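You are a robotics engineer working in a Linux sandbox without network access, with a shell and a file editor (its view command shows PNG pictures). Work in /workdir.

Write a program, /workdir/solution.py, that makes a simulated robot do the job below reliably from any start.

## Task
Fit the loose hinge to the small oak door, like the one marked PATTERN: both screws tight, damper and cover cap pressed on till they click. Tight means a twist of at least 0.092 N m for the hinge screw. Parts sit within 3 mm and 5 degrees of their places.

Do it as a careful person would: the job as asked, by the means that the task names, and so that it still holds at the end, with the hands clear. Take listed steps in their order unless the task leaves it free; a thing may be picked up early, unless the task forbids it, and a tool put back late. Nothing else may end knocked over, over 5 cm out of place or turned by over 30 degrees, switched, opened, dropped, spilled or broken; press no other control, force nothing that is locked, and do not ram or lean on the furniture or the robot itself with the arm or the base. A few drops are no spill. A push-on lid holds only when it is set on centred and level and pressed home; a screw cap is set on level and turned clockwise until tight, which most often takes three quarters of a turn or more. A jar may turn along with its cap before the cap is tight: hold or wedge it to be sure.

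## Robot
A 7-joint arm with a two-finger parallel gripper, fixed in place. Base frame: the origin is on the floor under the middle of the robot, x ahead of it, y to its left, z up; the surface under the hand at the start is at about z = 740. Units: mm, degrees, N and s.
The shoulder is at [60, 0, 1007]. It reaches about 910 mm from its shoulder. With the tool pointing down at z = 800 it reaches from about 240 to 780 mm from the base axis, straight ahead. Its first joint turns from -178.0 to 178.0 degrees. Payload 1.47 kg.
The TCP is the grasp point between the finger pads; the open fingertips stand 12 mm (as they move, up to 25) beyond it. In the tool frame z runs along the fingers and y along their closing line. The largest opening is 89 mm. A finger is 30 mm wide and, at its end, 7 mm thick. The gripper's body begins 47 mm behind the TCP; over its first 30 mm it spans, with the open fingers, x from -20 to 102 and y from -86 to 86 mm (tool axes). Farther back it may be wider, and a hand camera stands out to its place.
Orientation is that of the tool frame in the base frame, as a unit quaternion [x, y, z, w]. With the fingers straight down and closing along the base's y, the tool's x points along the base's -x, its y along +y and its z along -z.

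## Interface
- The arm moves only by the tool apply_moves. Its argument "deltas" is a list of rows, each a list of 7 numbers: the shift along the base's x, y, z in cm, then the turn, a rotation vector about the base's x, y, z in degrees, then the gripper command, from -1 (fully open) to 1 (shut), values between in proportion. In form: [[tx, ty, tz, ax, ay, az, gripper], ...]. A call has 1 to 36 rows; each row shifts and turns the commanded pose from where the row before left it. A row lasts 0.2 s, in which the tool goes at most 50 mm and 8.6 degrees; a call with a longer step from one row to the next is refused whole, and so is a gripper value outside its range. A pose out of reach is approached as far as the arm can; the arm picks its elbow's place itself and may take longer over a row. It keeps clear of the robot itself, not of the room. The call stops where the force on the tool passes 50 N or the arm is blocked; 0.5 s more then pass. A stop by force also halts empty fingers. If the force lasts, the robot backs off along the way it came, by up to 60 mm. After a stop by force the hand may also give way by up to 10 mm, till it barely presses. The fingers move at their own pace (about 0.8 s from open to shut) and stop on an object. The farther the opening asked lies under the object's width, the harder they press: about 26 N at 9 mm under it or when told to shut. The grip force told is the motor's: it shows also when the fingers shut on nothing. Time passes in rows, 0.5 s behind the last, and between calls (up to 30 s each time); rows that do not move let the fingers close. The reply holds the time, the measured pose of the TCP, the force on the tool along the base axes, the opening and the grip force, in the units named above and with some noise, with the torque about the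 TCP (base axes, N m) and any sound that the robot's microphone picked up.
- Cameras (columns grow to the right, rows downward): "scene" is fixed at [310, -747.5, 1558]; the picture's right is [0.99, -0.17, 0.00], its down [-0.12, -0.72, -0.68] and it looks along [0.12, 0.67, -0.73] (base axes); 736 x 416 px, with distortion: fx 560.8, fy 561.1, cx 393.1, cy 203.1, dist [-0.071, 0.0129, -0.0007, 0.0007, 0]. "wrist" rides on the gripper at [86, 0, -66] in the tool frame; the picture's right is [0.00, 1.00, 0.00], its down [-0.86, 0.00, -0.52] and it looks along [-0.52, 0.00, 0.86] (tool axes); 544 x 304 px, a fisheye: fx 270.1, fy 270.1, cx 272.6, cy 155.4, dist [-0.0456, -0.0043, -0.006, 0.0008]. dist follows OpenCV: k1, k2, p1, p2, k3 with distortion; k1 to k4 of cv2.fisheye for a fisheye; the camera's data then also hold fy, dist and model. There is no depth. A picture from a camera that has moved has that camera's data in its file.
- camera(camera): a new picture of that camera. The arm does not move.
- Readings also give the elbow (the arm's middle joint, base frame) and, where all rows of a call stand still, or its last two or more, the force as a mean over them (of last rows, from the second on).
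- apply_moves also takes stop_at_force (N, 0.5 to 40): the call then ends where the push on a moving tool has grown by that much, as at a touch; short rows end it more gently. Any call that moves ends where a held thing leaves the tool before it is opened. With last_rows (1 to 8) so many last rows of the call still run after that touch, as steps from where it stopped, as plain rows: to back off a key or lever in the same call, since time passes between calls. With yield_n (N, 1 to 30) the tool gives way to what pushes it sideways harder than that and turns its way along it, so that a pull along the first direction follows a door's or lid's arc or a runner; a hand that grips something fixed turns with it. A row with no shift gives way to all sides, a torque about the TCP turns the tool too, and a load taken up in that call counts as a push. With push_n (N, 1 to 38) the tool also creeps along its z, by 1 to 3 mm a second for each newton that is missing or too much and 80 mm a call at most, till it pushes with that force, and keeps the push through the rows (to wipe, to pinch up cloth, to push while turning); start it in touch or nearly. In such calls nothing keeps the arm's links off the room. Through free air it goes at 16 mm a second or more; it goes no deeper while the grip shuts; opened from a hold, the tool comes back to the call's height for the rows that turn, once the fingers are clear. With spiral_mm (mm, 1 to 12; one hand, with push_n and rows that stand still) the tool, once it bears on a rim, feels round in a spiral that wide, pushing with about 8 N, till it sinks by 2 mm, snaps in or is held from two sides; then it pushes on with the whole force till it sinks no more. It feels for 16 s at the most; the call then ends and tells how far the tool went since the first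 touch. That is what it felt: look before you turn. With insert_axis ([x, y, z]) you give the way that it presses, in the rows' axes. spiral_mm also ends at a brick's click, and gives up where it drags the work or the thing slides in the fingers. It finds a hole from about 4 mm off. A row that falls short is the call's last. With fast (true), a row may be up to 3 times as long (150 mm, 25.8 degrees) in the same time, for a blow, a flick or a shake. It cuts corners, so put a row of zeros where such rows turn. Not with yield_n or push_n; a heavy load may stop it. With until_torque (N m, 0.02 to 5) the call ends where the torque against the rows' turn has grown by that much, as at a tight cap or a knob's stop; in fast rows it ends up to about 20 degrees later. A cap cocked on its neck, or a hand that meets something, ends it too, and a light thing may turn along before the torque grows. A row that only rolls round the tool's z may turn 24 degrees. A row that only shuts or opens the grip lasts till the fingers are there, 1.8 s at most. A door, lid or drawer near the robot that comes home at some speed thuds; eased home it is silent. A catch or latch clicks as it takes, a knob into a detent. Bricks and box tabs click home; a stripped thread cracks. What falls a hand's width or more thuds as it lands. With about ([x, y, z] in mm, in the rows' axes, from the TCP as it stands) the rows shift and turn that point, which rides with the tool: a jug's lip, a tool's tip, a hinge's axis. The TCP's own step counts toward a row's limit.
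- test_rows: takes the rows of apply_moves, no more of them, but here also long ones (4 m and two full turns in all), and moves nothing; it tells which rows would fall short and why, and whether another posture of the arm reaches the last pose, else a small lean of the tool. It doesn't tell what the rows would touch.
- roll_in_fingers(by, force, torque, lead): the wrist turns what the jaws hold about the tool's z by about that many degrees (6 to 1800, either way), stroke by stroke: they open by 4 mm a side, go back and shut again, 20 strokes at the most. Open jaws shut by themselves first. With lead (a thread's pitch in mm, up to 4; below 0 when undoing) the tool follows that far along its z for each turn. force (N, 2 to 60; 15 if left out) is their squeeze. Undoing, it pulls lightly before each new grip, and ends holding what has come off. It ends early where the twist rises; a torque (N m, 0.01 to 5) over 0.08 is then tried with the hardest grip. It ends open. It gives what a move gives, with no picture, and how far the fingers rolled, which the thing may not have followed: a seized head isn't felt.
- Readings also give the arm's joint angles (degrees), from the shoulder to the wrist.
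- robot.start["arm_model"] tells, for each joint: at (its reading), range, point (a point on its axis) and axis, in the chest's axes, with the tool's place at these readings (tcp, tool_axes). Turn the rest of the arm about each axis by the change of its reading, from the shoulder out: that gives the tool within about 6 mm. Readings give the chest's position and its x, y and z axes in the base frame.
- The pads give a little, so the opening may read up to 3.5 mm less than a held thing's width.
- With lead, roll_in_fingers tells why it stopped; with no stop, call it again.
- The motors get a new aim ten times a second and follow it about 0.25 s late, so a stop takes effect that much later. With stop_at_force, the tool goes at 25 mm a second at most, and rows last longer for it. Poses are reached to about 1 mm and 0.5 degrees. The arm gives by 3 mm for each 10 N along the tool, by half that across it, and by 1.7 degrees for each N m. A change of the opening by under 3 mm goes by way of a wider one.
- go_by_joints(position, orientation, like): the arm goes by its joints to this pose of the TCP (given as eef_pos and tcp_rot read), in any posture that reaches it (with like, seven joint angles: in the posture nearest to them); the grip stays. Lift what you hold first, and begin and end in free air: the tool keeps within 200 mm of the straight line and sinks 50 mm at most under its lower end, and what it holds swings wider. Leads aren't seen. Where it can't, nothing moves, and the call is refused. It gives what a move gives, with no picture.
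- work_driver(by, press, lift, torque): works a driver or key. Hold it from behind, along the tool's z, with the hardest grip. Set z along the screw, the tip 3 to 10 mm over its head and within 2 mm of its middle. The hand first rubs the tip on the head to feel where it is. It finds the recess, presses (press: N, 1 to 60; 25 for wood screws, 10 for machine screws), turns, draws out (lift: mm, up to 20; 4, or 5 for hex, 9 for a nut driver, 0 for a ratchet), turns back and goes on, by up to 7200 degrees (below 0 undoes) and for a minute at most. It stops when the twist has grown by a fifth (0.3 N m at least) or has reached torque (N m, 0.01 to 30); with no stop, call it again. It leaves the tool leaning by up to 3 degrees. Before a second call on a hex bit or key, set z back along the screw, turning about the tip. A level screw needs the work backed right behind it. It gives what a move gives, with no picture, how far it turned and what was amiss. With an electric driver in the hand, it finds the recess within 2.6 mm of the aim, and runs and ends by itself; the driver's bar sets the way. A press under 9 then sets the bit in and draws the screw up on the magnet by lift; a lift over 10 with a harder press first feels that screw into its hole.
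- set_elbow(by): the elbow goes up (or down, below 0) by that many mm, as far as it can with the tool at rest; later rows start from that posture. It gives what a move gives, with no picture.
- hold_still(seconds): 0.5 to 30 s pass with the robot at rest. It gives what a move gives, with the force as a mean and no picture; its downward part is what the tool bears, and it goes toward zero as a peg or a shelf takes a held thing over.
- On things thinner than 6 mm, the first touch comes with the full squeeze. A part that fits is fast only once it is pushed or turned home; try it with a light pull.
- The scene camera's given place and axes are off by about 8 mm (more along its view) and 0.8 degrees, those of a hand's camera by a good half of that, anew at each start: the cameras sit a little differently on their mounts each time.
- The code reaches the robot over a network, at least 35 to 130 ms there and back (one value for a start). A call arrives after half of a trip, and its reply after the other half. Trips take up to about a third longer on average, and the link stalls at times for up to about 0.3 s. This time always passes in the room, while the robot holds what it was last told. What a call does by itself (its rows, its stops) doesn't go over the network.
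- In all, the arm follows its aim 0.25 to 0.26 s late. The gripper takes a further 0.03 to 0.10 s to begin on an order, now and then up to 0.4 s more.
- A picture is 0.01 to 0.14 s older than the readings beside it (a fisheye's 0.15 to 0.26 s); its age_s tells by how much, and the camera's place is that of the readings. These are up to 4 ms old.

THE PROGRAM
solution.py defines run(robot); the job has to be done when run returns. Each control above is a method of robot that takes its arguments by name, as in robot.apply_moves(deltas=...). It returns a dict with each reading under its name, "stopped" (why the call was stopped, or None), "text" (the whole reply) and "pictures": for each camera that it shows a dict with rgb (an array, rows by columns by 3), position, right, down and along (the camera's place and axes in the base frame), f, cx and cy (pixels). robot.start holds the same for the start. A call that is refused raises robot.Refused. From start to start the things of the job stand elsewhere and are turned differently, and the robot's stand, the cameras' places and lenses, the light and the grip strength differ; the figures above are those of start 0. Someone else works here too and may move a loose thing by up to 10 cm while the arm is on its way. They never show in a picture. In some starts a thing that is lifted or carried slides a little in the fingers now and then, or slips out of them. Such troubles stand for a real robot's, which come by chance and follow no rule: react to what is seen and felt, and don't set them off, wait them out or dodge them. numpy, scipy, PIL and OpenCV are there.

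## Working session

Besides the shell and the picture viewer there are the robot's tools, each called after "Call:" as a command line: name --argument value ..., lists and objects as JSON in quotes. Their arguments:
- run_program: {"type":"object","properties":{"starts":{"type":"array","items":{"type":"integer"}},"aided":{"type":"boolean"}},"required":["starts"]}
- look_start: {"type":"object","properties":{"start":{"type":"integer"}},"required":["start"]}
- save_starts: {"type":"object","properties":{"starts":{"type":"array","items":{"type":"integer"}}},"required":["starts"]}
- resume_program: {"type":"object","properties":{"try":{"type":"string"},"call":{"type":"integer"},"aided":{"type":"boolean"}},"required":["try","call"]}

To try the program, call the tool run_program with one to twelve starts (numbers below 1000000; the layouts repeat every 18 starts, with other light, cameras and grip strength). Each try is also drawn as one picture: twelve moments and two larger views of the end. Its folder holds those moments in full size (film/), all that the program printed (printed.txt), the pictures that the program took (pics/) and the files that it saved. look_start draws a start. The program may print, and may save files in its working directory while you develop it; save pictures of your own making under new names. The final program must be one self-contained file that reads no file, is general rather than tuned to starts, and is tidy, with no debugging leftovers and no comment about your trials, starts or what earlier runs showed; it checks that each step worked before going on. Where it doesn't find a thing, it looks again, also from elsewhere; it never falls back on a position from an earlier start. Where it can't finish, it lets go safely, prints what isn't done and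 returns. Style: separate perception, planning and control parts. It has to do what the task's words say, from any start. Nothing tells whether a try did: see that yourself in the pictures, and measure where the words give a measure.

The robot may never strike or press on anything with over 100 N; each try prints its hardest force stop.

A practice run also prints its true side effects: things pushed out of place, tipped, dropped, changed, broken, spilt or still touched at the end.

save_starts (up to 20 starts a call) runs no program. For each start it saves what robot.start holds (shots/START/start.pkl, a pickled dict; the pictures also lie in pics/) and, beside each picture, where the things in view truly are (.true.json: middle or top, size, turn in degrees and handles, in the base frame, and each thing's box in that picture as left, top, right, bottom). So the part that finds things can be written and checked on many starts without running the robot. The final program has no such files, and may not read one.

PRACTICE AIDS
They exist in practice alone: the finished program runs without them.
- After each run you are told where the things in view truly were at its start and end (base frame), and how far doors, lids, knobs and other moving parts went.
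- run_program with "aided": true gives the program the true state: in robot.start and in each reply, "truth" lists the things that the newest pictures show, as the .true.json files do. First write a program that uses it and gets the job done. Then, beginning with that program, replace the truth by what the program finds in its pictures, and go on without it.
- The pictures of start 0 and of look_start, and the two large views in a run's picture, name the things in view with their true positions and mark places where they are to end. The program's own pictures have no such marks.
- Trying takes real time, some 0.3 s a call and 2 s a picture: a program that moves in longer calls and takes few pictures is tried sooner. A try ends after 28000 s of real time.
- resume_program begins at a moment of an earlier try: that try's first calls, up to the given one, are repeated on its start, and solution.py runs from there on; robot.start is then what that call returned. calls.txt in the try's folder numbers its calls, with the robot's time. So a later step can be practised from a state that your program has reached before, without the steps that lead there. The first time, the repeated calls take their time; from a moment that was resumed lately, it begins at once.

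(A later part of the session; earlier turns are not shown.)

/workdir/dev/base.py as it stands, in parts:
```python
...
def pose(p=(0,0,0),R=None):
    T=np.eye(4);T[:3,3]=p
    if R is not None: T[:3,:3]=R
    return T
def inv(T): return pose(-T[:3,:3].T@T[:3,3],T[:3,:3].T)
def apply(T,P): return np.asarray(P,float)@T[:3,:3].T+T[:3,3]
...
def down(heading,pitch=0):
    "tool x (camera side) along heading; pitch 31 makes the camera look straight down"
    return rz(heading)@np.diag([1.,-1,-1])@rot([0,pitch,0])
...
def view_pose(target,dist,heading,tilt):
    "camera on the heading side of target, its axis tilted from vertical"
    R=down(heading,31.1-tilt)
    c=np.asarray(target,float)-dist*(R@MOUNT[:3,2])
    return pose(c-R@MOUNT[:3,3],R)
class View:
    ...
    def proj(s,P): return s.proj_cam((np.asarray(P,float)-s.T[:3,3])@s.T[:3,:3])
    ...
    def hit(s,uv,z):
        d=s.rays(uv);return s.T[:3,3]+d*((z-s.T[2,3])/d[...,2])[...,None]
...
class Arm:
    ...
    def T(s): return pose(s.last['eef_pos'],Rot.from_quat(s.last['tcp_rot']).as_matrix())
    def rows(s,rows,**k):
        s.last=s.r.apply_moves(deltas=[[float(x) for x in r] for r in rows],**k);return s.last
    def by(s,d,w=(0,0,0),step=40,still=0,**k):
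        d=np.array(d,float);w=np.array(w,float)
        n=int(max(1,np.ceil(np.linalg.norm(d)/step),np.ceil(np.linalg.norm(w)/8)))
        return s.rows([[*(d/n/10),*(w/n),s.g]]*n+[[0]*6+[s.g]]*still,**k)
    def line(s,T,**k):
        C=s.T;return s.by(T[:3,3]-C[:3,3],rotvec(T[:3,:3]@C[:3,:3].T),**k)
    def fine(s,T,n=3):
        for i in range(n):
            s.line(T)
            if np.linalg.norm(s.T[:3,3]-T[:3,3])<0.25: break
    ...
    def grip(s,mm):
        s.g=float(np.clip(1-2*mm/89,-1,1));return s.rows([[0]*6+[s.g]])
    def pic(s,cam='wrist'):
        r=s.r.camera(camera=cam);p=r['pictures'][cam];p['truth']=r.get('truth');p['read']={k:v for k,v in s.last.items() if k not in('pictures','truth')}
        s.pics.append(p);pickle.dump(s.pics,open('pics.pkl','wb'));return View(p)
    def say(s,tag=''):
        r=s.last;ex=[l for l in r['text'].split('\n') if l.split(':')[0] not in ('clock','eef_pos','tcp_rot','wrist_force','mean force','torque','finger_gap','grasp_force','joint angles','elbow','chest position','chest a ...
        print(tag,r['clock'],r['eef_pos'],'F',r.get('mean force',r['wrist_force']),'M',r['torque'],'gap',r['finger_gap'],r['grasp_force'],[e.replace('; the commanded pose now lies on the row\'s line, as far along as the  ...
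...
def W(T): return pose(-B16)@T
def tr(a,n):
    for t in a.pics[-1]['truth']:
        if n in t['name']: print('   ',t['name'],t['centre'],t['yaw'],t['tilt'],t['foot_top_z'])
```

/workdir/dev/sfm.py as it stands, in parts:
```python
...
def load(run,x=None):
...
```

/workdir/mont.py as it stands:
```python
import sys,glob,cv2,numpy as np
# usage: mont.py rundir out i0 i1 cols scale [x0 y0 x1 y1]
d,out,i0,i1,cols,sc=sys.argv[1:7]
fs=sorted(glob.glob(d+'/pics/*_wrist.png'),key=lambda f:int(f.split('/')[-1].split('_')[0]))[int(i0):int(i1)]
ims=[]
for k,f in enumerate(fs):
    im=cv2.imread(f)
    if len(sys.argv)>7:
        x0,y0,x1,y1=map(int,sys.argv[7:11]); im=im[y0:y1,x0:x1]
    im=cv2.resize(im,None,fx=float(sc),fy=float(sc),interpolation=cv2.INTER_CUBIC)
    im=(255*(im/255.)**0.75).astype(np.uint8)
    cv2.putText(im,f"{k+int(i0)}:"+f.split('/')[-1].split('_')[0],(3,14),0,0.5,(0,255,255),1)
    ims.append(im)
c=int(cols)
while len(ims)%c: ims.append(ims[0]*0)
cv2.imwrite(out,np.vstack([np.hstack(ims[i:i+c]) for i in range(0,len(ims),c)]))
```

View /workdir/pics/a.png

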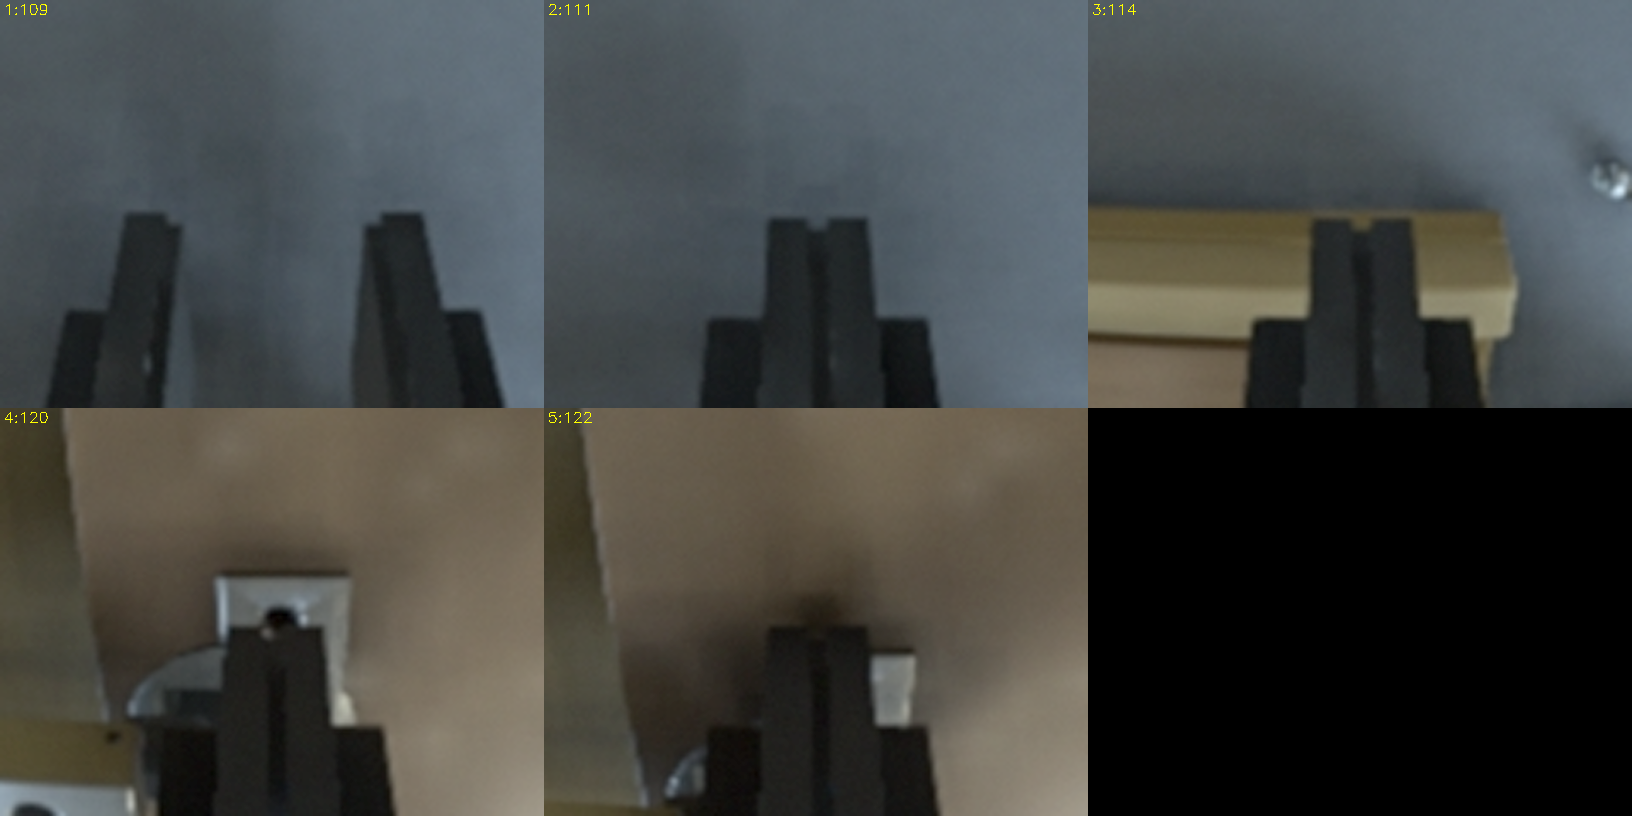

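```bash
cd /workdir; cat > solution.py <<'E'
import sys; sys.path.insert(0,'/workdir/dev')
from base import *
def run(robot):
    a=Arm(robot);a.g=1
    a.by([0,0,70]);a.grip(22);a.line(pose([416,0,870],down(0)));a.line(pose([416,-209,850],down(-30)))
    a.fine(W(pose([416,-209,800],down(-30))));a.pic();tr(a,'hinge screw')
    a.fine(W(pose([416,-209,757+25-6],down(-30))));a.say('at');a.pic()
    a.grip(0);a.say('shut');a.pic();tr(a,'hinge screw')
    a.by([0,0,70]);a.pic();a.say('up');a.line(pose([416,0,860],down(0)))
    a.line(W(pose([559,-1,850],down(90))));
    a.fine(W(pose([559,-1,815],down(90))));a.pic();tr(a,'hinge screw');a.say('over')
    a.by([0,0,-20],step=1,stop_at_force=3);a.say('down');a.pic();tr(a,'hinge screw')
E
```

```text
(no output)
```

Call:
resume_program --try "006_start16" --call 101 --aided true

```text
start 16: the program ran to its end; ended at 131 s after 24 calls; force stops 0; side effects: flap screw1 is still touched; picture: runs/007_start16/film.png
truly, at the start (base frame, mm): loose cup hinge middle [404.0, 147.0, 751.0], turned -64.0 degrees; hinge screw middle [416.0, -209.0, 748.0], turned 72.0 degrees; hinge screw middle [746.0, -62.0, 748.0], turned -86.0 degrees; clip-on damper middle [517.0, 302.0, 750.0], turned 180.0 degrees; hinge cover cap middle [698.0, 357.0, 746.0], turned -85.0 degrees; orange cross screwdriver middle [589.0, -155.0, 833.0], turned 0.0 degrees; yellow plug middle [562.0, -241.0, 746.0], turned -176.0 degrees; red plug middle [563.0, -300.0, 746.0], turned -135.0 degrees; red link lead middle [505.0, -412.0, 743.0]
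truly, at the end (base frame, mm): loose cup hinge middle [518.0, -25.0, 776.0], turned -90.0 degrees; hinge screw middle [561.0, -1.0, 779.0], turned -169.0 degrees; hinge screw middle [704.0, -130.0, 743.0], turned -73.0 degrees; clip-on damper middle [517.0, 302.0, 750.0], turned 180.0 degrees; hinge cover cap middle [698.0, 357.0, 746.0], turned -85.0 degrees; orange cross screwdriver middle [589.0, -155.0, 833.0], turned 0.0 degrees; yellow plug middle [562.0, -241.0, 746.0], turned -176.0 degrees; red plug middle [563.0, -300.0, 746.0], turned -135.0 degrees; red link lead middle [505.0, -412.0, 743.0]
    hinge screw [416.0, -209.0, 748.0] 72.0 0 [740.0, 757.0]
    hinge screw [704.0, -130.0, 743.0] -73.0 79 [736.0, 751.0]
at 118.8 [416.9, -209.6, 776.5] F [-0.6, -0.4, -0.3] M [-0.04, 0.01, -0.03] gap 22.0 0.0 []
shut 120.1 [416.9, -209.5, 776.6] F [0.0, -0.09, -0.05] M [-0.01, 0.02, -0.02] gap 8.8 27.8 []
    hinge screw [416.0, -209.0, 748.0] 71.0 0 [740.0, 757.0]
    hinge screw [704.0, -130.0, 743.0] -73.0 79 [736.0, 751.0]
up 121.2 [418.3, -211.1, 845.9] F [0.2, -0.2, -0.7] M [0.01, -0.03, 0.0] gap 8.8 27.9 []
    hinge screw [560.0, -2.0, 786.0] -168.0 0 [778.0, 795.0]
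    hinge screw [704.0, -130.0, 743.0] -73.0 79 [736.0, 751.0]
over 128.7 [560.6, -0.9, 814.8] F [0.0, 0.2, 0.7] M [0.0, -0.01, 0.0] gap 8.8 27.7 []
down 131.1 [560.5, -0.0, 807.1] F [0.3, 1.4, 0.0] M [0.01, -0.01, 0.01] gap 8.8 27.9 ['stopped in row 9: force']
    hinge screw [560.0, -1.0, 779.0] -169.0 0 [770.0, 787.0]
    hinge screw [704.0, -130.0, 743.0] -73.0 79 [736.0, 751.0]
```

```bash
cd /workdir; python3 mont.py runs/007_start16 pics/a.png 0 6 6 3.4 235 140 315 250; tail -3 runs/007_start16/calls.txt
```

```text
123 128.8 s camera
124 131.1 s apply_moves
125 131.2 s camera
```

View /workdir/pics/a.png

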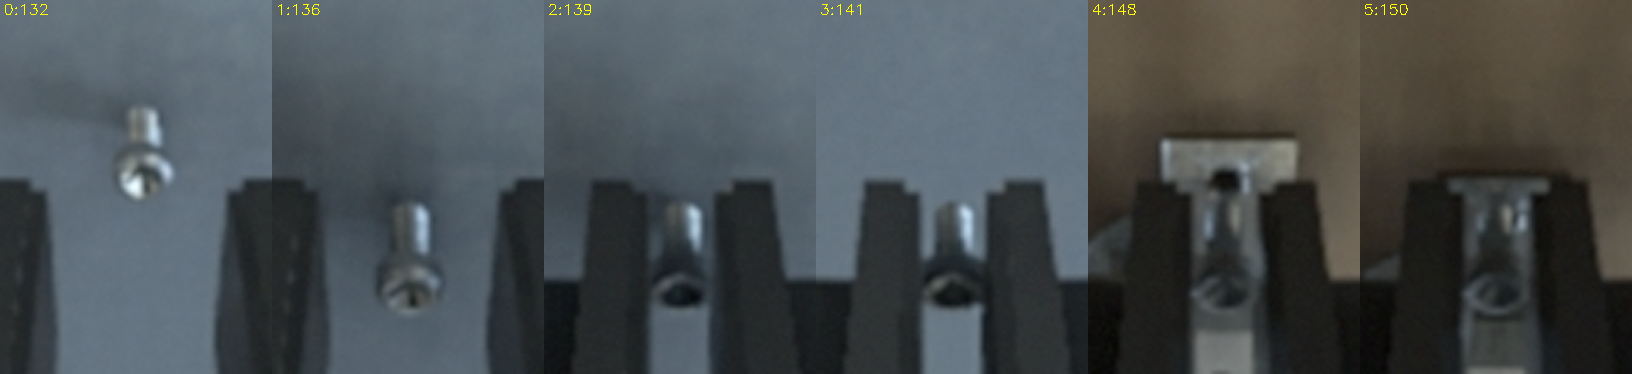

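```bash
cd /workdir; cat > solution.py <<'E'
import sys; sys.path.insert(0,'/workdir/dev')
from base import *
def run(robot):
    a=Arm(robot);a.g=1
    def s(t): a.say(t);a.pic();print('   ',[(t['centre'],t['yaw'],t['tilt'],t['foot_top_z']) for t in a.pics[-1]['truth'][:2]])
    a.rows([[0]*6+[1]]*5,push_n=6);s('push')
    a.by([0,0,0],[0,0,-30],push_n=6);s('turn')
    a.by([0,0,0],[0,0,-60],push_n=6);s('turn')
    a.by([0,0,0],[0,0,-90],push_n=6);s('turn')
    a.grip(16);s('open')
    a.by([0,0,25]);a.by([0,0,0],[0,0,120]);s('up');a.by([0,0,-25],stop_at_force=5);s('dn')
    a.last=robot.roll_in_fingers(by=1500,force=15,torque=0.12,lead=2);s('roll')
    a.by([0,0,30]);s('up')
E
```

```text
(no output)
```

Call:
resume_program --try "007_start16" --call 124 --aided true

```text
start 16: the program ran to its end; ended at 210 s after 19 calls; force stops 0; side effects: none; picture: runs/008_start16/film.png
truly, at the start (base frame, mm): loose cup hinge middle [404.0, 147.0, 751.0], turned -64.0 degrees; hinge screw middle [416.0, -209.0, 748.0], turned 72.0 degrees; hinge screw middle [746.0, -62.0, 748.0], turned -86.0 degrees; clip-on damper middle [517.0, 302.0, 750.0], turned 180.0 degrees; hinge cover cap middle [698.0, 357.0, 746.0], turned -85.0 degrees; orange cross screwdriver middle [589.0, -155.0, 833.0], turned 0.0 degrees; yellow plug middle [562.0, -241.0, 746.0], turned -176.0 degrees; red plug middle [563.0, -300.0, 746.0], turned -135.0 degrees; red link lead middle [505.0, -412.0, 743.0]
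truly, at the end (base frame, mm): loose cup hinge middle [518.0, -27.0, 776.0], turned -87.0 degrees; hinge screw middle [560.0, -1.0, 772.0], turned -24.0 degrees; hinge screw middle [704.0, -130.0, 743.0], turned -73.0 degrees; clip-on damper middle [517.0, 302.0, 750.0], turned 180.0 degrees; hinge cover cap middle [698.0, 357.0, 746.0], turned -85.0 degrees; orange cross screwdriver middle [589.0, -155.0, 833.0], turned 0.0 degrees; yellow plug middle [562.0, -241.0, 746.0], turned -176.0 degrees; red plug middle [563.0, -300.0, 746.0], turned -135.0 degrees; red link lead middle [505.0, -412.0, 743.0]
push 132.7 [560.4, 0.1, 807.1] F [-1.97, 2.22, 5.53] M [0.01, 0.07, 0.03] gap 8.9 27.5 []
    [([518.0, -25.0, 776.0], -90.0, 0, [760.0, 793.0]), ([561.0, -1.0, 779.0], -171.0, 0, [770.0, 787.0])]
turn 134.2 [560.9, 0.0, 806.9] F [-2.2, 2.5, 5.7] M [0.05, 0.07, 0.0] gap 8.9 28.0 []
    [([518.0, -25.0, 776.0], -90.0, 0, [760.0, 793.0]), ([561.0, -1.0, 779.0], 157.0, 0, [770.0, 787.0])]
turn 136.6 [561.6, -0.9, 806.7] F [-1.3, -0.4, 5.9] M [0.09, 0.03, -0.03] gap 8.9 28.0 []
    [([518.0, -25.0, 776.0], -90.0, 0, [760.0, 793.0]), ([561.0, -1.0, 778.0], 98.0, 0, [770.0, 787.0])]
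turn 139.6 [560.5, -2.0, 806.2] F [-4.4, -1.0, 8.3] M [-0.01, 0.11, -0.01] gap 8.9 27.9 []
    [([518.0, -25.0, 776.0], -90.0, 0, [760.0, 793.0]), ([561.0, -1.0, 778.0], 11.0, 0, [769.0, 786.0])]
open 141.1 [560.4, -2.1, 806.0] F [-0.17, 0.09, 0.37] M [0.0, -0.02, 0.04] gap 15.7 0.0 []
    [([518.0, -25.0, 776.0], -90.0, 0, [760.0, 793.0]), ([560.0, -1.0, 778.0], 12.0, 0, [769.0, 786.0])]
up 145.7 [560.4, -1.3, 828.8] F [-0.6, 0.7, 0.5] M [0.02, 0.02, 0.01] gap 15.7 0.2 []
    [([518.0, -25.0, 776.0], -90.0, 0, [760.0, 793.0]), ([560.0, -1.0, 778.0], 12.0, 0, [769.0, 786.0])]
dn 147.4 [562.1, -2.3, 803.7] F [0.0, -0.5, 0.6] M [0.0, -0.01, -0.03] gap 15.7 0.1 []
    [([518.0, -25.0, 776.0], -90.0, 0, [760.0, 793.0]), ([560.0, -1.0, 778.0], 12.0, 0, [769.0, 786.0])]
roll 208.1 [560.9, 0.1, 798.4] F [0.13, 1.88, 0.95] M [0.02, -0.01, -0.01] gap 14.4 0.0 ['fingers rolled: 1120.0', 'strokes: 7']
    [([518.0, -27.0, 776.0], -88.0, 0, [760.0, 793.0]), ([560.0, -1.0, 772.0], -24.0, 0, [763.0, 780.0])]
up 209.5 [560.0, -1.8, 827.9] F [-0.8, 0.2, -0.2] M [-0.02, -0.02, 0.01] gap 15.8 0.1 []
    [([518.0, -27.0, 776.0], -87.0, 0, [760.0, 793.0]), ([560.0, -1.0, 772.0], -24.0, 0, [763.0, 780.0])]
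```

```bash
cd /workdir; sed -n '130,136p' runs/008_start16/calls.txt | tr '\n' ';';cat > solution.py <<'E'
import sys; sys.path.insert(0,'/workdir/dev')
from base import *
def run(robot):
    a=Arm(robot);a.g=0.64
    def s(t): a.say(t);a.pic();print('   ',[(t['centre'],t['yaw'],t['tilt'],t['foot_top_z']) for t in a.pics[-1]['truth'] if 'driver' in t['name'] or abs(t['centre'][1]+10)<30])
    a.by([0,0,40]);a.g=-1;a.by([0,0,150])
    for h,t,d in [(0,0,170),(90,45,200),(30,50,220)]:
        a.line(view_pose([589,-155,900],d,h,t));s('v')
    a.line(pose([589,-155,960],down(0)));a.grip(50);a.fine(pose([589,-155,888],down(0)));s('at')
    a.grip(0);s('shut')
    a.by([0,0,80],step=10);s('up')
    a.line(pose([560.4,-1.3,968],down(0)));a.fine(pose([560.4,-1.3,786+142+8],down(0)));s('over')
E
```

```text
130 136.6 s camera;131 139.6 s apply_moves;132 139.7 s camera;133 141.1 s apply_moves;134 141.2 s camera;135 142.1 s apply_moves;136 145.7 s apply_moves;
```

Call:
resume_program --try "008_start16" --call 133 --aided true

```text
start 16: the program ran to its end; ended at 166 s after 23 calls; force stops 0; side effects: hinge driver is still touched; picture: runs/009_start16/film.png
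truly, at the start (base frame, mm): loose cup hinge middle [404.0, 147.0, 751.0], turned -64.0 degrees; hinge screw middle [416.0, -209.0, 748.0], turned 72.0 degrees; hinge screw middle [746.0, -62.0, 748.0], turned -86.0 degrees; clip-on damper middle [517.0, 302.0, 750.0], turned 180.0 degrees; hinge cover cap middle [698.0, 357.0, 746.0], turned -85.0 degrees; orange cross screwdriver middle [589.0, -155.0, 833.0], turned 0.0 degrees; yellow plug middle [562.0, -241.0, 746.0], turned -176.0 degrees; red plug middle [563.0, -300.0, 746.0], turned -135.0 degrees; red link lead middle [505.0, -412.0, 743.0]
truly, at the end (base frame, mm): loose cup hinge middle [518.0, -25.0, 776.0], turned -90.0 degrees; hinge screw middle [560.0, -1.0, 778.0], turned 12.0 degrees; hinge screw middle [704.0, -130.0, 743.0], turned -73.0 degrees; clip-on damper middle [517.0, 302.0, 750.0], turned 180.0 degrees; hinge cover cap middle [698.0, 357.0, 746.0], turned -85.0 degrees; orange cross screwdriver middle [561.0, 0.0, 880.0], turned 0.0 degrees; yellow plug middle [562.0, -241.0, 746.0], turned -176.0 degrees; red plug middle [563.0, -300.0, 746.0], turned -135.0 degrees
v 146.5 [547.3, -158.0, 969.7] F [-0.5, -0.8, 0.7] M [0.0, -0.02, 0.02] gap 88.5 0.1 []
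    [([518.0, -25.0, 776.0], -90.0, 0, [760.0, 793.0]), ([560.0, -1.0, 778.0], 12.0, 0, [769.0, 786.0]), ([589.0, -155.0, 833.0], 0.0, 1, [746.0, 920.0])]
v 149.8 [589.9, -111.8, 998.6] F [-0.2, 0.1, -1.0] M [-0.02, 0.02, -0.01] gap 88.5 0.0 []
    [([518.0, -25.0, 776.0], -90.0, 0, [760.0, 793.0]), ([560.0, -1.0, 778.0], 12.0, 0, [769.0, 786.0]), ([589.0, -155.0, 833.0], 0.0, 1, [746.0, 920.0])]
v 152.1 [645.9, -121.9, 1007.1] F [-0.2, 0.8, 0.4] M [-0.03, 0.06, 0.0] gap 88.5 0.0 []
    [([518.0, -25.0, 776.0], -90.0, 0, [760.0, 793.0]), ([560.0, -1.0, 778.0], 12.0, 0, [769.0, 786.0]), ([589.0, -155.0, 833.0], 0.0, 1, [746.0, 920.0])]
at 157.8 [588.4, -154.0, 888.5] F [0.8, -0.5, 0.1] M [-0.02, -0.01, 0.02] gap 49.5 0.1 []
    [([518.0, -25.0, 776.0], -90.0, 0, [760.0, 793.0]), ([560.0, -1.0, 778.0], 12.0, 0, [769.0, 786.0]), ([589.0, -155.0, 833.0], 0.0, 1, [746.0, 920.0])]
shut 159.1 [588.9, -154.1, 888.5] F [0.15, -0.06, 0.2] M [0.04, -0.03, 0.01] gap 28.9 28.0 []
    [([518.0, -25.0, 776.0], -90.0, 0, [760.0, 793.0]), ([560.0, -1.0, 778.0], 12.0, 0, [769.0, 786.0]), ([589.0, -154.0, 833.0], 0.0, 1, [746.0, 920.0])]
up 161.4 [587.5, -152.1, 970.2] F [0.2, -0.2, -0.7] M [0.0, 0.01, 0.01] gap 28.9 27.4 []
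    [([518.0, -25.0, 776.0], -90.0, 0, [760.0, 793.0]), ([560.0, -1.0, 778.0], 12.0, 0, [769.0, 786.0]), ([587.0, -153.0, 915.0], 0.0, 1, [827.0, 1002.0])]
over 165.5 [560.4, -0.0, 935.8] F [-0.2, -0.4, -0.9] M [0.02, 0.0, -0.02] gap 28.9 27.9 []
    [([518.0, -25.0, 776.0], -90.0, 0, [760.0, 793.0]), ([560.0, -1.0, 778.0], 12.0, 0, [769.0, 786.0]), ([561.0, 0.0, 880.0], 0.0, 2, [793.0, 968.0])]
```

```bash
cd /workdir; python3 mont.py runs/009_start16 pics/a.png 0 7 7 1.7 205 50 345 304; tail -3 runs/009_start16/calls.txt
```

```text
154 164.7 s apply_moves
155 165.5 s apply_moves
156 165.5 s camera
```

View /workdir/pics/a.png

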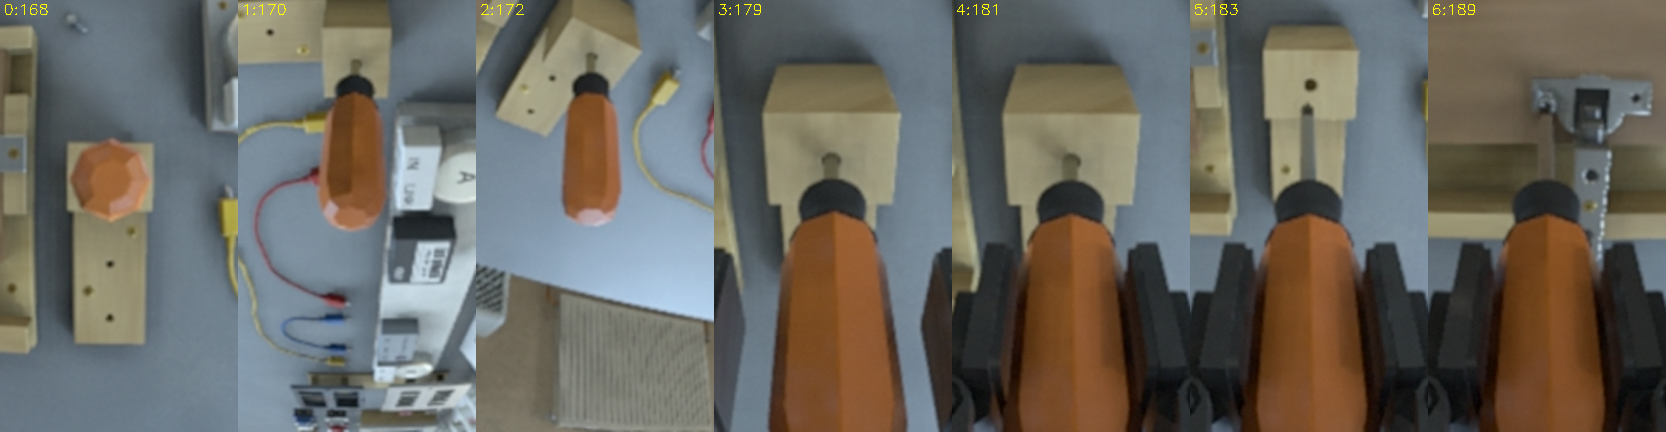

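```bash
cd /workdir; cp runs/003_start16/mount.npy runs/009_start16/; python3 -c "
import sys;sys.path.insert(0,'dev')
from sfm import *
V=load('runs/009_start16')
print(V[5].hit(np.array([(1308-1190+.5)/1.7-.5+205,104/1.7+50]),827),V[5].hit(np.array([(1310.5-1190+.5)/1.7-.5+205,85/1.7+50]),800))
print(V[6].hit(np.array([(1546-1428+.5)/1.7-.5+205,108/1.7+50]),793),V[6].proj([[559,-1,786],[559,-1,793]]))
"
cat > solution.py <<'E'
import sys; sys.path.insert(0,'/workdir/dev')
from base import *
def run(robot):
    a=Arm(robot);a.g=1
    def s(t): a.say(t);a.pic();print('   ',a.last['tcp_rot'],[(t['centre'],t['yaw'],t['tilt'],t['foot_top_z']) for t in a.pics[-1]['truth'] if 'driver' in t['name'] or abs(t['centre'][1]+10)<30])
    for tq in (0.14,0.14,0.14,0.14,0.2,0.3,0.4,0.6,1.0):
        t=time.time();a.last=robot.work_driver(by=2500,press=15,lift=4,torque=tq);s('drv %s %d'%(tq,time.time()-t))
E
```

```text
[ 588.25 -153.31  827.  ] [ 588.29 -155.05  800.  ]
[560.9   -0.43 793.  ] [[274.77 112.48]
 [274.87 115.66]]
```

Call:
resume_program --try "009_start16" --call 155 --aided true

```text
start 16: the program ran to its end; ended at 567 s after 18 calls; force stops 0; side effects: hinge driver is still touched; picture: runs/010_start16/film.png
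truly, at the start (base frame, mm): loose cup hinge middle [404.0, 147.0, 751.0], turned -64.0 degrees; hinge screw middle [416.0, -209.0, 748.0], turned 72.0 degrees; hinge screw middle [746.0, -62.0, 748.0], turned -86.0 degrees; clip-on damper middle [517.0, 302.0, 750.0], turned 180.0 degrees; hinge cover cap middle [698.0, 357.0, 746.0], turned -85.0 degrees; orange cross screwdriver middle [589.0, -155.0, 833.0], turned 0.0 degrees; yellow plug middle [562.0, -241.0, 746.0], turned -176.0 degrees; red plug middle [563.0, -300.0, 746.0], turned -135.0 degrees; red link lead middle [505.0, -412.0, 743.0]
truly, at the end (base frame, mm): loose cup hinge middle [518.0, -27.0, 776.0], turned -88.0 degrees; hinge screw middle [560.0, -1.0, 774.0], turned 90.0 degrees; hinge screw middle [704.0, -130.0, 743.0], turned -73.0 degrees; clip-on damper middle [517.0, 302.0, 750.0], turned 180.0 degrees; hinge cover cap middle [698.0, 357.0, 746.0], turned -85.0 degrees; orange cross screwdriver middle [545.0, -14.0, 858.0], turned 59.0 degrees; yellow plug middle [562.0, -241.0, 746.0], turned -176.0 degrees; red plug middle [563.0, -300.0, 746.0], turned -135.0 degrees; red link lead middle [505.0, -412.0, 743.0]
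2] gap 28.9 28.2 ['turned: 161.0', 'stopped: the bit has found no recess']
    [0.826, -0.564, 0.012, 0.002] [([518.0, -25.0, 776.0], -91.0, 0, [760.0, 793.0]), ([561.0, -1.0, 774.0], 90.0, 0, [766.0, 783.0]), ([557.0, -8.0, 859.0], -69.0, 7, [771.0, 948.0])]
drv 0.14 15 278.6 [561.0, -17.3, 911.7] F [-1.1, 0.5, 1.1] M [0.01, 0.1, 0.01] gap 28.9 27.6 ['turned: 42.0', 'stopped: the bit has left its recess']
    [0.985, -0.174, 0.016, -0.002] [([518.0, -25.0, 776.0], -91.0, 0, [760.0, 793.0]), ([561.0, -1.0, 774.0], 90.0, 0, [766.0, 783.0]), ([557.0, -15.0, 857.0], -20.0, 8, [769.0, 946.0])]
drv 0.14 10 292.0 [552.8, -22.0, 910.7] F [-0.3, 0.1, -0.9] M [0.01, 0.01, 0.01] gap 28.9 27.7 ['turned: 27.0', 'stopped: the bit has left its recess']
    [0.71, -0.705, 0.002, 0.012] [([518.0, -24.0, 776.0], -92.0, 0, [760.0, 793.0]), ([561.0, -1.0, 774.0], 90.0, 0, [766.0, 783.0]), ([552.0, -16.0, 857.0], -90.0, 11, [768.0, 945.0])]
drv 0.2 54 358.0 [540.7, -16.7, 917.6] F [-0.7, -0.1, -1.0] M [0.01, -0.01, -0.01] gap 28.1 28.2 ['turned: 111.0']
    [-0.31, 0.951, -0.007, -0.012] [([518.0, -26.0, 776.0], -89.0, 0, [760.0, 793.0]), ([540.0, -18.0, 863.0], -130.0, 3, [775.0, 951.0])]
drv 0.3 23 386.3 [540.4, -15.7, 917.8] F [0.2, 1.2, -0.8] M [0.04, -0.01, -0.01] gap 28.1 27.8 ['turned: 544.0', 'stopped: it turns freely and follows no thread']
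    [-0.375, 0.927, -0.007, -0.012] [([518.0, -27.0, 776.0], -87.0, 0, [760.0, 793.0]), ([539.0, -17.0, 863.0], -120.0, 2, [775.0, 951.0])]
drv 0.4 49 449.3 [541.5, -14.2, 912.6] F [-0.11, 0.15, 3.15] M [0.03, -0.01, -0.01] gap 27.6 27.9 ['turned: 0.0', 'stopped: the bit has found no recess']
    [0.924, 0.383, 0.02, -0.013] [([518.0, -26.0, 776.0], -89.0, 0, [760.0, 793.0]), ([560.0, -1.0, 774.0], 90.0, 0, [766.0, 783.0]), ([543.0, -12.0, 858.0], 61.0, 1, [771.0, 945.0])]
drv 0.6 54 504.4 [539.7, -17.6, 910.9] F [-0.6, -0.8, 1.9] M [-0.09, 0.06, 0.0] gap 27.1 28.1 ['turned: 51.0', 'stopped: the bit has left its recess']
    [0.788, -0.614, 0.028, 0.008] [([518.0, -26.0, 776.0], -88.0, 0, [760.0, 793.0]), ([560.0, -1.0, 774.0], 90.0, 0, [766.0, 783.0]), ([540.0, -17.0, 857.0], -55.0, 5, [768.0, 945.0])]
drv 1.0 98 567.2 [543.6, -15.6, 912.8] F [-0.1, 0.16, 3.13] M [0.0, 0.03, 0.0] gap 26.7 27.7 ['turned: 0.0', 'stopped: the bit has found no recess']
    [0.95, 0.312, 0.018, -0.012] [([518.0, -27.0, 776.0], -88.0, 0, [760.0, 793.0]), ([560.0, -1.0, 774.0], 90.0, 0, [766.0, 783.0]), ([545.0, -14.0, 858.0], 59.0, 1, [771.0, 945.0])]
```

```bash
cd /workdir; head -9 runs/010_start16/printed.txt
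```

```text
drv 0.14 38 225.8 [552.2, -0.6, 928.9] F [-0.6, 0.8, 0.5] M [-0.03, 0.01, 0.01] gap 28.9 28.8 ['turned: 451.0']
    [0.036, 0.999, -0.001, 0.008] [([518.0, -25.0, 776.0], -90.0, 0, [760.0, 793.0]), ([560.0, -1.0, 776.0], -10.0, 0, [767.0, 784.0]), ([555.0, -1.0, 874.0], 176.0, 3, [786.0, 962.0])]
drv 0.14 19 258.6 [557.5, -12.0, 914.0] F [0.1, -0.4, -0.1] M [0.02, 0.06, -0.02] gap 28.9 28.2 ['turned: 161.0', 'stopped: the bit has found no recess']
    [0.826, -0.564, 0.012, 0.002] [([518.0, -25.0, 776.0], -91.0, 0, [760.0, 793.0]), ([561.0, -1.0, 774.0], 90.0, 0, [766.0, 783.0]), ([557.0, -8.0, 859.0], -69.0, 7, [771.0, 948.0])]
drv 0.14 15 278.6 [561.0, -17.3, 911.7] F [-1.1, 0.5, 1.1] M [0.01, 0.1, 0.01] gap 28.9 27.6 ['turned: 42.0', 'stopped: the bit has left its recess']
    [0.985, -0.174, 0.016, -0.002] [([518.0, -25.0, 776.0], -91.0, 0, [760.0, 793.0]), ([561.0, -1.0, 774.0], 90.0, 0, [766.0, 783.0]), ([557.0, -15.0, 857.0], -20.0, 8, [769.0, 946.0])]
drv 0.14 10 292.0 [552.8, -22.0, 910.7] F [-0.3, 0.1, -0.9] M [0.01, 0.01, 0.01] gap 28.9 27.7 ['turned: 27.0', 'stopped: the bit has left its recess']
    [0.71, -0.705, 0.002, 0.012] [([518.0, -24.0, 776.0], -92.0, 0, [760.0, 793.0]), ([561.0, -1.0, 774.0], 90.0, 0, [766.0, 783.0]), ([552.0, -16.0, 857.0], -90.0, 11, [768.0, 945.0])]
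drv 0.2 54 358.0 [540.7, -16.7, 917.6] F [-0.7, -0.1, -1.0] M [0.01, -0.01, -0.01] gap 28.1 28.2 ['turned: 111.0']
```

```bash
cd /workdir; cat > solution.py <<'E'
import sys; sys.path.insert(0,'/workdir/dev')
from base import *
def hd(a): return np.degrees(np.arctan2(a.T[1,0],a.T[0,0]))
def run(robot):
    a=Arm(robot);a.g=0.64
    def s(t):
        a.say(t+' %.0f'%hd(a));a.pic();print('   ',[(t['centre'],t['yaw'],t['tilt'],t['foot_top_z']) for t in a.pics[-1]['truth'][:2]]);return a.pics[-1]['truth'][1]
    def tq(n=8): return np.mean([a.rows([[0]*6+[a.g]])['torque'][2] for i in range(n)])
    a.by([0,0,0],[0,0,240]);top=786.0
    for k in range(8):
        a.fine(pose([560.4,-1.2,max(top+25-6,799.3)],down(150)),2);a.grip(0)
        z=a.T[2,3]
        a.rows([[0,0,-min(1.65,max(0,z-798.2))/15/10,0,0,-20,1]]*15,until_torque=0.13);t=s('stroke');print('   tq',tq());top=t['foot_top_z'][1]
        h=hd(a);a.grip(14);a.rows([[0,0,0,0,0,(150-h)/15,a.g]]*15)
E
```

```text
(no output)
```

Call:
resume_program --try "008_start16" --call 133 --aided true

```text
start 16: the program ran to its end; ended at 291 s after 121 calls; force stops 0; side effects: flap hinge is still touched; picture: runs/011_start16/film.png
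truly, at the start (base frame, mm): loose cup hinge middle [404.0, 147.0, 751.0], turned -64.0 degrees; hinge screw middle [416.0, -209.0, 748.0], turned 72.0 degrees; hinge screw middle [746.0, -62.0, 748.0], turned -86.0 degrees; clip-on damper middle [517.0, 302.0, 750.0], turned 180.0 degrees; hinge cover cap middle [698.0, 357.0, 746.0], turned -85.0 degrees; orange cross screwdriver middle [589.0, -155.0, 833.0], turned 0.0 degrees; yellow plug middle [562.0, -241.0, 746.0], turned -176.0 degrees; red plug middle [563.0, -300.0, 746.0], turned -135.0 degrees; red link lead middle [505.0, -412.0, 743.0]
truly, at the end (base frame, mm): loose cup hinge middle [518.0, -26.0, 776.0], turned -89.0 degrees; hinge screw middle [560.0, -1.0, 768.0], turned 92.0 degrees; hinge screw middle [704.0, -130.0, 743.0], turned -73.0 degrees; clip-on damper middle [517.0, 302.0, 750.0], turned 180.0 degrees; hinge cover cap middle [698.0, 357.0, 746.0], turned -85.0 degrees; orange cross screwdriver middle [589.0, -155.0, 833.0], turned 0.0 degrees; yellow plug middle [562.0, -241.0, 746.0], turned -176.0 degrees; red plug middle [563.0, -300.0, 746.0], turned -135.0 degrees; red link lead middle [505.0, -412.0, 743.0]
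stroke -150 154.1 [561.0, -0.7, 803.9] F [3.3, -0.4, 0.1] M [-0.03, -0.01, 0.01] gap 8.5 28.0 []
    [([518.0, -26.0, 776.0], -90.0, 0, [760.0, 793.0]), ([560.0, -1.0, 776.0], 72.0, 0, [768.0, 785.0])]
   tq -0.0012500000000000002
stroke -150 171.8 [560.6, -1.0, 801.6] F [3.2, 4.7, -0.4] M [0.12, -0.05, 0.02] gap 8.6 28.0 []
    [([518.0, -26.0, 776.0], -90.0, 0, [760.0, 793.0]), ([560.0, -1.0, 775.0], 134.0, 0, [766.0, 783.0])]
   tq 0.0012499999999999994
stroke -150 189.8 [560.7, -0.8, 800.5] F [2.8, 1.2, 2.1] M [-0.02, -0.03, -0.01] gap 8.8 28.3 []
    [([518.0, -25.0, 776.0], -90.0, 0, [760.0, 793.0]), ([560.0, -1.0, 773.0], -163.0, 0, [764.0, 781.0])]
   tq -0.0012500000000000002
stroke -150 207.3 [560.3, -1.1, 798.4] F [-0.1, 4.7, 0.9] M [0.06, -0.01, -0.01] gap 8.8 28.2 []
    [([518.0, -26.0, 776.0], -89.0, 0, [760.0, 793.0]), ([560.0, -1.0, 771.0], -106.0, 0, [763.0, 780.0])]
   tq 0.00625
stroke -150 225.0 [559.7, -1.5, 798.9] F [-2.2, 1.9, 1.4] M [-0.01, 0.02, 0.04] gap 8.7 27.9 []
    [([518.0, -27.0, 776.0], -87.0, 0, [760.0, 793.0]), ([561.0, -1.0, 770.0], -44.0, 0, [761.0, 778.0])]
   tq -0.0062499999999999995
stroke -150 244.0 [560.0, -1.2, 798.2] F [-1.6, -0.8, 1.4] M [-0.01, 0.01, 0.04] gap 9.0 27.7 []
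    [([518.0, -26.0, 776.0], -89.0, 0, [760.0, 793.0]), ([561.0, -1.0, 768.0], 93.0, 0, [760.0, 777.0])]
   tq -0.0025
stroke 130 259.8 [561.9, -2.5, 801.5] F [-0.7, -0.4, 1.0] M [-0.01, 0.0, 0.0] gap 0.3 22.4 ['stopped in row 3: the held thing left the tool; the commanded pose is now the measured one']
    [([518.0, -26.0, 776.0], -89.0, 0, [760.0, 793.0]), ([704.0, -130.0, 743.0], -73.0, 79, [736.0, 751.0])]
   tq 0.00125
stroke -150 279.4 [560.2, -1.4, 798.4] F [-1.6, -0.3, -0.5] M [-0.02, 0.02, 0.03] gap 8.9 27.5 []
    [([518.0, -26.0, 776.0], -89.0, 0, [760.0, 793.0]), ([561.0, -1.0, 768.0], 92.0, 0, [760.0, 777.0])]
   tq -0.01375
```

```bash
cd /workdir; head -12 runs/011_start16/printed.txt
```

```text
stroke -150 154.1 [561.0, -0.7, 803.9] F [3.3, -0.4, 0.1] M [-0.03, -0.01, 0.01] gap 8.5 28.0 []
    [([518.0, -26.0, 776.0], -90.0, 0, [760.0, 793.0]), ([560.0, -1.0, 776.0], 72.0, 0, [768.0, 785.0])]
   tq -0.0012500000000000002
stroke -150 171.8 [560.6, -1.0, 801.6] F [3.2, 4.7, -0.4] M [0.12, -0.05, 0.02] gap 8.6 28.0 []
    [([518.0, -26.0, 776.0], -90.0, 0, [760.0, 793.0]), ([560.0, -1.0, 775.0], 134.0, 0, [766.0, 783.0])]
   tq 0.0012499999999999994
stroke -150 189.8 [560.7, -0.8, 800.5] F [2.8, 1.2, 2.1] M [-0.02, -0.03, -0.01] gap 8.8 28.3 []
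    [([518.0, -25.0, 776.0], -90.0, 0, [760.0, 793.0]), ([560.0, -1.0, 773.0], -163.0, 0, [764.0, 781.0])]
   tq -0.0012500000000000002
stroke -150 207.3 [560.3, -1.1, 798.4] F [-0.1, 4.7, 0.9] M [0.06, -0.01, -0.01] gap 8.8 28.2 []
    [([518.0, -26.0, 776.0], -89.0, 0, [760.0, 793.0]), ([560.0, -1.0, 771.0], -106.0, 0, [763.0, 780.0])]
   tq 0.00625
```

```bash
cd /workdir; tail -2 runs/011_start16/calls.txt; cat > solution.py <<'E'
import sys; sys.path.insert(0,'/workdir/dev')
from base import *
def hd(a): return np.degrees(np.arctan2(a.T[1,0],a.T[0,0]))
def run(robot):
    a=Arm(robot);a.g=0.68
    def s(t): a.say(t+' hd %.0f'%hd(a));a.pic();print('   ',[(t['centre'],t['yaw'],t['tilt'],t['foot_top_z']) for t in a.pics[-1]['truth'] if 'driver' in t['name'] or abs(t['centre'][1]+10)<30])
    a.by([0,0,40]);a.grip(50);a.by([0,0,130])
    a.line(pose([589,-155,965],down(22.5)));a.fine(pose([589,-155,884],down(22.5)))
    a.grip(0);s('shut');tip=apply(inv(a.T),[589.6,-155.3,746]);print(tip)
    a.by([0,0,80],step=10)
    a.line(pose([560.4,-1.3,968],down(22.5)));a.fine(pose([560.4,-1.3,777+5],down(22.5))@pose(-tip));s('over')
    for tq in (0.14,0.14,0.2,0.3,0.4,0.6):
        t=time.time();a.last=robot.work_driver(by=360,press=15,lift=4,torque=tq);s('drv %s %d'%(tq,time.time()-t));print(apply(a.T,tip))
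        a.by([0,0,6]);a.fine(pose([560.4,-1.3,777+5],down(hd(a)))@pose(-tip))
E
```

```text
253 287.3 s apply_moves
254 290.9 s apply_moves
```

Call:
resume_program --try "011_start16" --call 254 --aided true

```text
start 16: the program ran to its end; ended at 567 s after 50 calls; force stops 0; side effects: hinge driver is still touched; picture: runs/012_start16/film.png
truly, at the start (base frame, mm): loose cup hinge middle [404.0, 147.0, 751.0], turned -64.0 degrees; hinge screw middle [416.0, -209.0, 748.0], turned 72.0 degrees; hinge screw middle [746.0, -62.0, 748.0], turned -86.0 degrees; clip-on damper middle [517.0, 302.0, 750.0], turned 180.0 degrees; hinge cover cap middle [698.0, 357.0, 746.0], turned -85.0 degrees; orange cross screwdriver middle [589.0, -155.0, 833.0], turned 0.0 degrees; yellow plug middle [562.0, -241.0, 746.0], turned -176.0 degrees; red plug middle [563.0, -300.0, 746.0], turned -135.0 degrees; red link lead middle [505.0, -412.0, 743.0]
truly, at the end (base frame, mm): loose cup hinge middle [518.0, -26.0, 776.0], turned -89.0 degrees; hinge screw middle [560.0, -1.0, 768.0], turned 73.0 degrees; hinge screw middle [704.0, -130.0, 743.0], turned -73.0 degrees; clip-on damper middle [517.0, 302.0, 750.0], turned 180.0 degrees; hinge cover cap middle [698.0, 357.0, 746.0], turned -85.0 degrees; orange cross screwdriver middle [558.0, -3.0, 870.0], turned 31.0 degrees; yellow plug middle [562.0, -241.0, 746.0], turned -176.0 degrees; red plug middle [563.0, -300.0, 746.0], turned -135.0 degrees
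shut hd 22 302.3 [589.0, -155.1, 884.7] F [0.17, -0.09, 0.32] M [0.04, -0.01, 0.01] gap 26.9 28.6 []
    [([518.0, -26.0, 776.0], -89.0, 0, [760.0, 793.0]), ([560.0, -1.0, 768.0], 92.0, 0, [760.0, 777.0]), ([589.0, -155.0, 833.0], 0.0, 1, [746.0, 920.0])]
[  0.21   0.36 138.7 ]
over hd 22 308.8 [560.8, -1.3, 919.4] F [0.5, 0.1, -0.9] M [-0.01, 0.0, -0.03] gap 26.9 27.8 []
    [([518.0, -26.0, 776.0], -89.0, 0, [760.0, 793.0]), ([560.0, -1.0, 768.0], 92.0, 0, [760.0, 777.0]), ([560.0, -1.0, 868.0], 0.0, 0, [781.0, 955.0])]
drv 0.14 25 hd 16 327.7 [560.2, -1.0, 912.6] F [0.3, 0.2, 0.1] M [0.0, -0.01, 0.0] gap 26.9 27.7 ['turned: 0.0', 'stopped: the twist has grown']
    [([518.0, -26.0, 776.0], -89.0, 0, [760.0, 793.0]), ([560.0, -1.0, 768.0], 84.0, 0, [760.0, 777.0]), ([560.0, -1.0, 861.0], -7.0, 0, [774.0, 948.0])]
[562.42  -1.03 773.92]
drv 0.14 17 hd 8 343.6 [561.8, 0.7, 912.5] F [0.9, -0.1, 0.4] M [0.01, -0.04, -0.02] gap 27.1 27.6 ['turned: 0.0', 'stopped: the twist has grown']
    [([518.0, -26.0, 776.0], -89.0, 0, [760.0, 793.0]), ([561.0, -1.0, 768.0], 77.0, 0, [760.0, 777.0]), ([561.0, 0.0, 861.0], -13.0, 1, [774.0, 948.0])]
[564.38  -1.13 773.83]
drv 0.2 32 hd 90 378.5 [558.6, 1.7, 911.8] F [0.4, 1.7, 1.0] M [0.0, 0.0, -0.03] gap 28.3 27.9 ['turned: 110.0', 'stopped: the twist has grown']
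    [([518.0, -26.0, 776.0], -89.0, 0, [760.0, 793.0]), ([561.0, -1.0, 768.0], 73.0, 0, [760.0, 777.0]), ([559.0, 0.0, 861.0], 77.0, 1, [774.0, 948.0])]
[561.33   4.64 773.16]
drv 0.3 70 hd -139 448.4 [539.7, -3.8, 912.3] F [0.7, 0.3, -1.0] M [0.01, 0.0, 0.0] gap 28.0 28.1 ['turned: 61.0']
    [([518.0, -26.0, 776.0], -89.0, 0, [760.0, 793.0]), ([561.0, -1.0, 768.0], 73.0, 0, [760.0, 777.0]), ([541.0, -1.0, 862.0], -152.0, 3, [774.0, 950.0])]
[536.61  -4.38 773.63]
drv 0.4 55 hd 130 498.1 [566.3, -2.1, 910.4] F [-1.16, 0.3, 4.62] M [0.04, 0.17, 0.02] gap 28.0 28.2 ['turned: 0.0', 'stopped: the bit has found no recess']
    [([518.0, -26.0, 776.0], -89.0, 0, [760.0, 793.0]), ([561.0, -1.0, 768.0], 73.0, 0, [760.0, 777.0]), ([568.0, -3.0, 860.0], 115.0, 1, [772.0, 947.0])]
[566.13   0.89 771.73]
drv 0.6 89 hd 47 564.4 [560.2, -4.7, 910.2] F [-0.13, 0.09, 3.17] M [-0.02, 0.02, 0.02] gap 27.5 27.7 ['turned: 0.0', 'stopped: the bit has found no recess']
    [([518.0, -26.0, 776.0], -89.0, 0, [760.0, 793.0]), ([561.0, -1.0, 768.0], 73.0, 0, [760.0, 777.0]), ([559.0, -7.0, 860.0], 31.0, 2, [772.0, 948.0])]
[564.13  -3.85 771.56]
```

```bash
cd /workdir; grep -B1 work_driver runs/012_start16/calls.txt | head -2; cat > solution.py <<'E'
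import sys; sys.path.insert(0,'/workdir/dev')
from base import *
def hd(a): return np.degrees(np.arctan2(a.T[1,0],a.T[0,0]))
def run(robot):
    a=Arm(robot);a.g=1;tip=np.array([0,0,138.7])
    def s(t):
        r=a.last;a.pic();d=apply(a.T,tip)-a.T[:3,3]
        print(t,'hd %.1f'%hd(a),apply(a.T,tip),r['wrist_force'],r['torque'][2],r['finger_gap'],r['stopped'],[l for l in r['text'].split('\n') if 'sound' in l or 'hear' in l],[(t['yaw'],t['tilt'],t['foot_top_z'][0]) for t in a.pics[-1]['truth'] if 'driver' in t['name'] or abs(t['centre'][1])<5])
    a.by([0,0,-12],step=1,stop_at_force=4);s('touch')
    a.rows([[0]*6+[1]]*5,push_n=8);s('push')
    for k in range(30):
        a.rows([[0,0,0,0,0,-5,1]],push_n=8 if k<2 else 25);s('t')
E
```

```text
269 308.9 s camera
270 327.7 s work_driver
```

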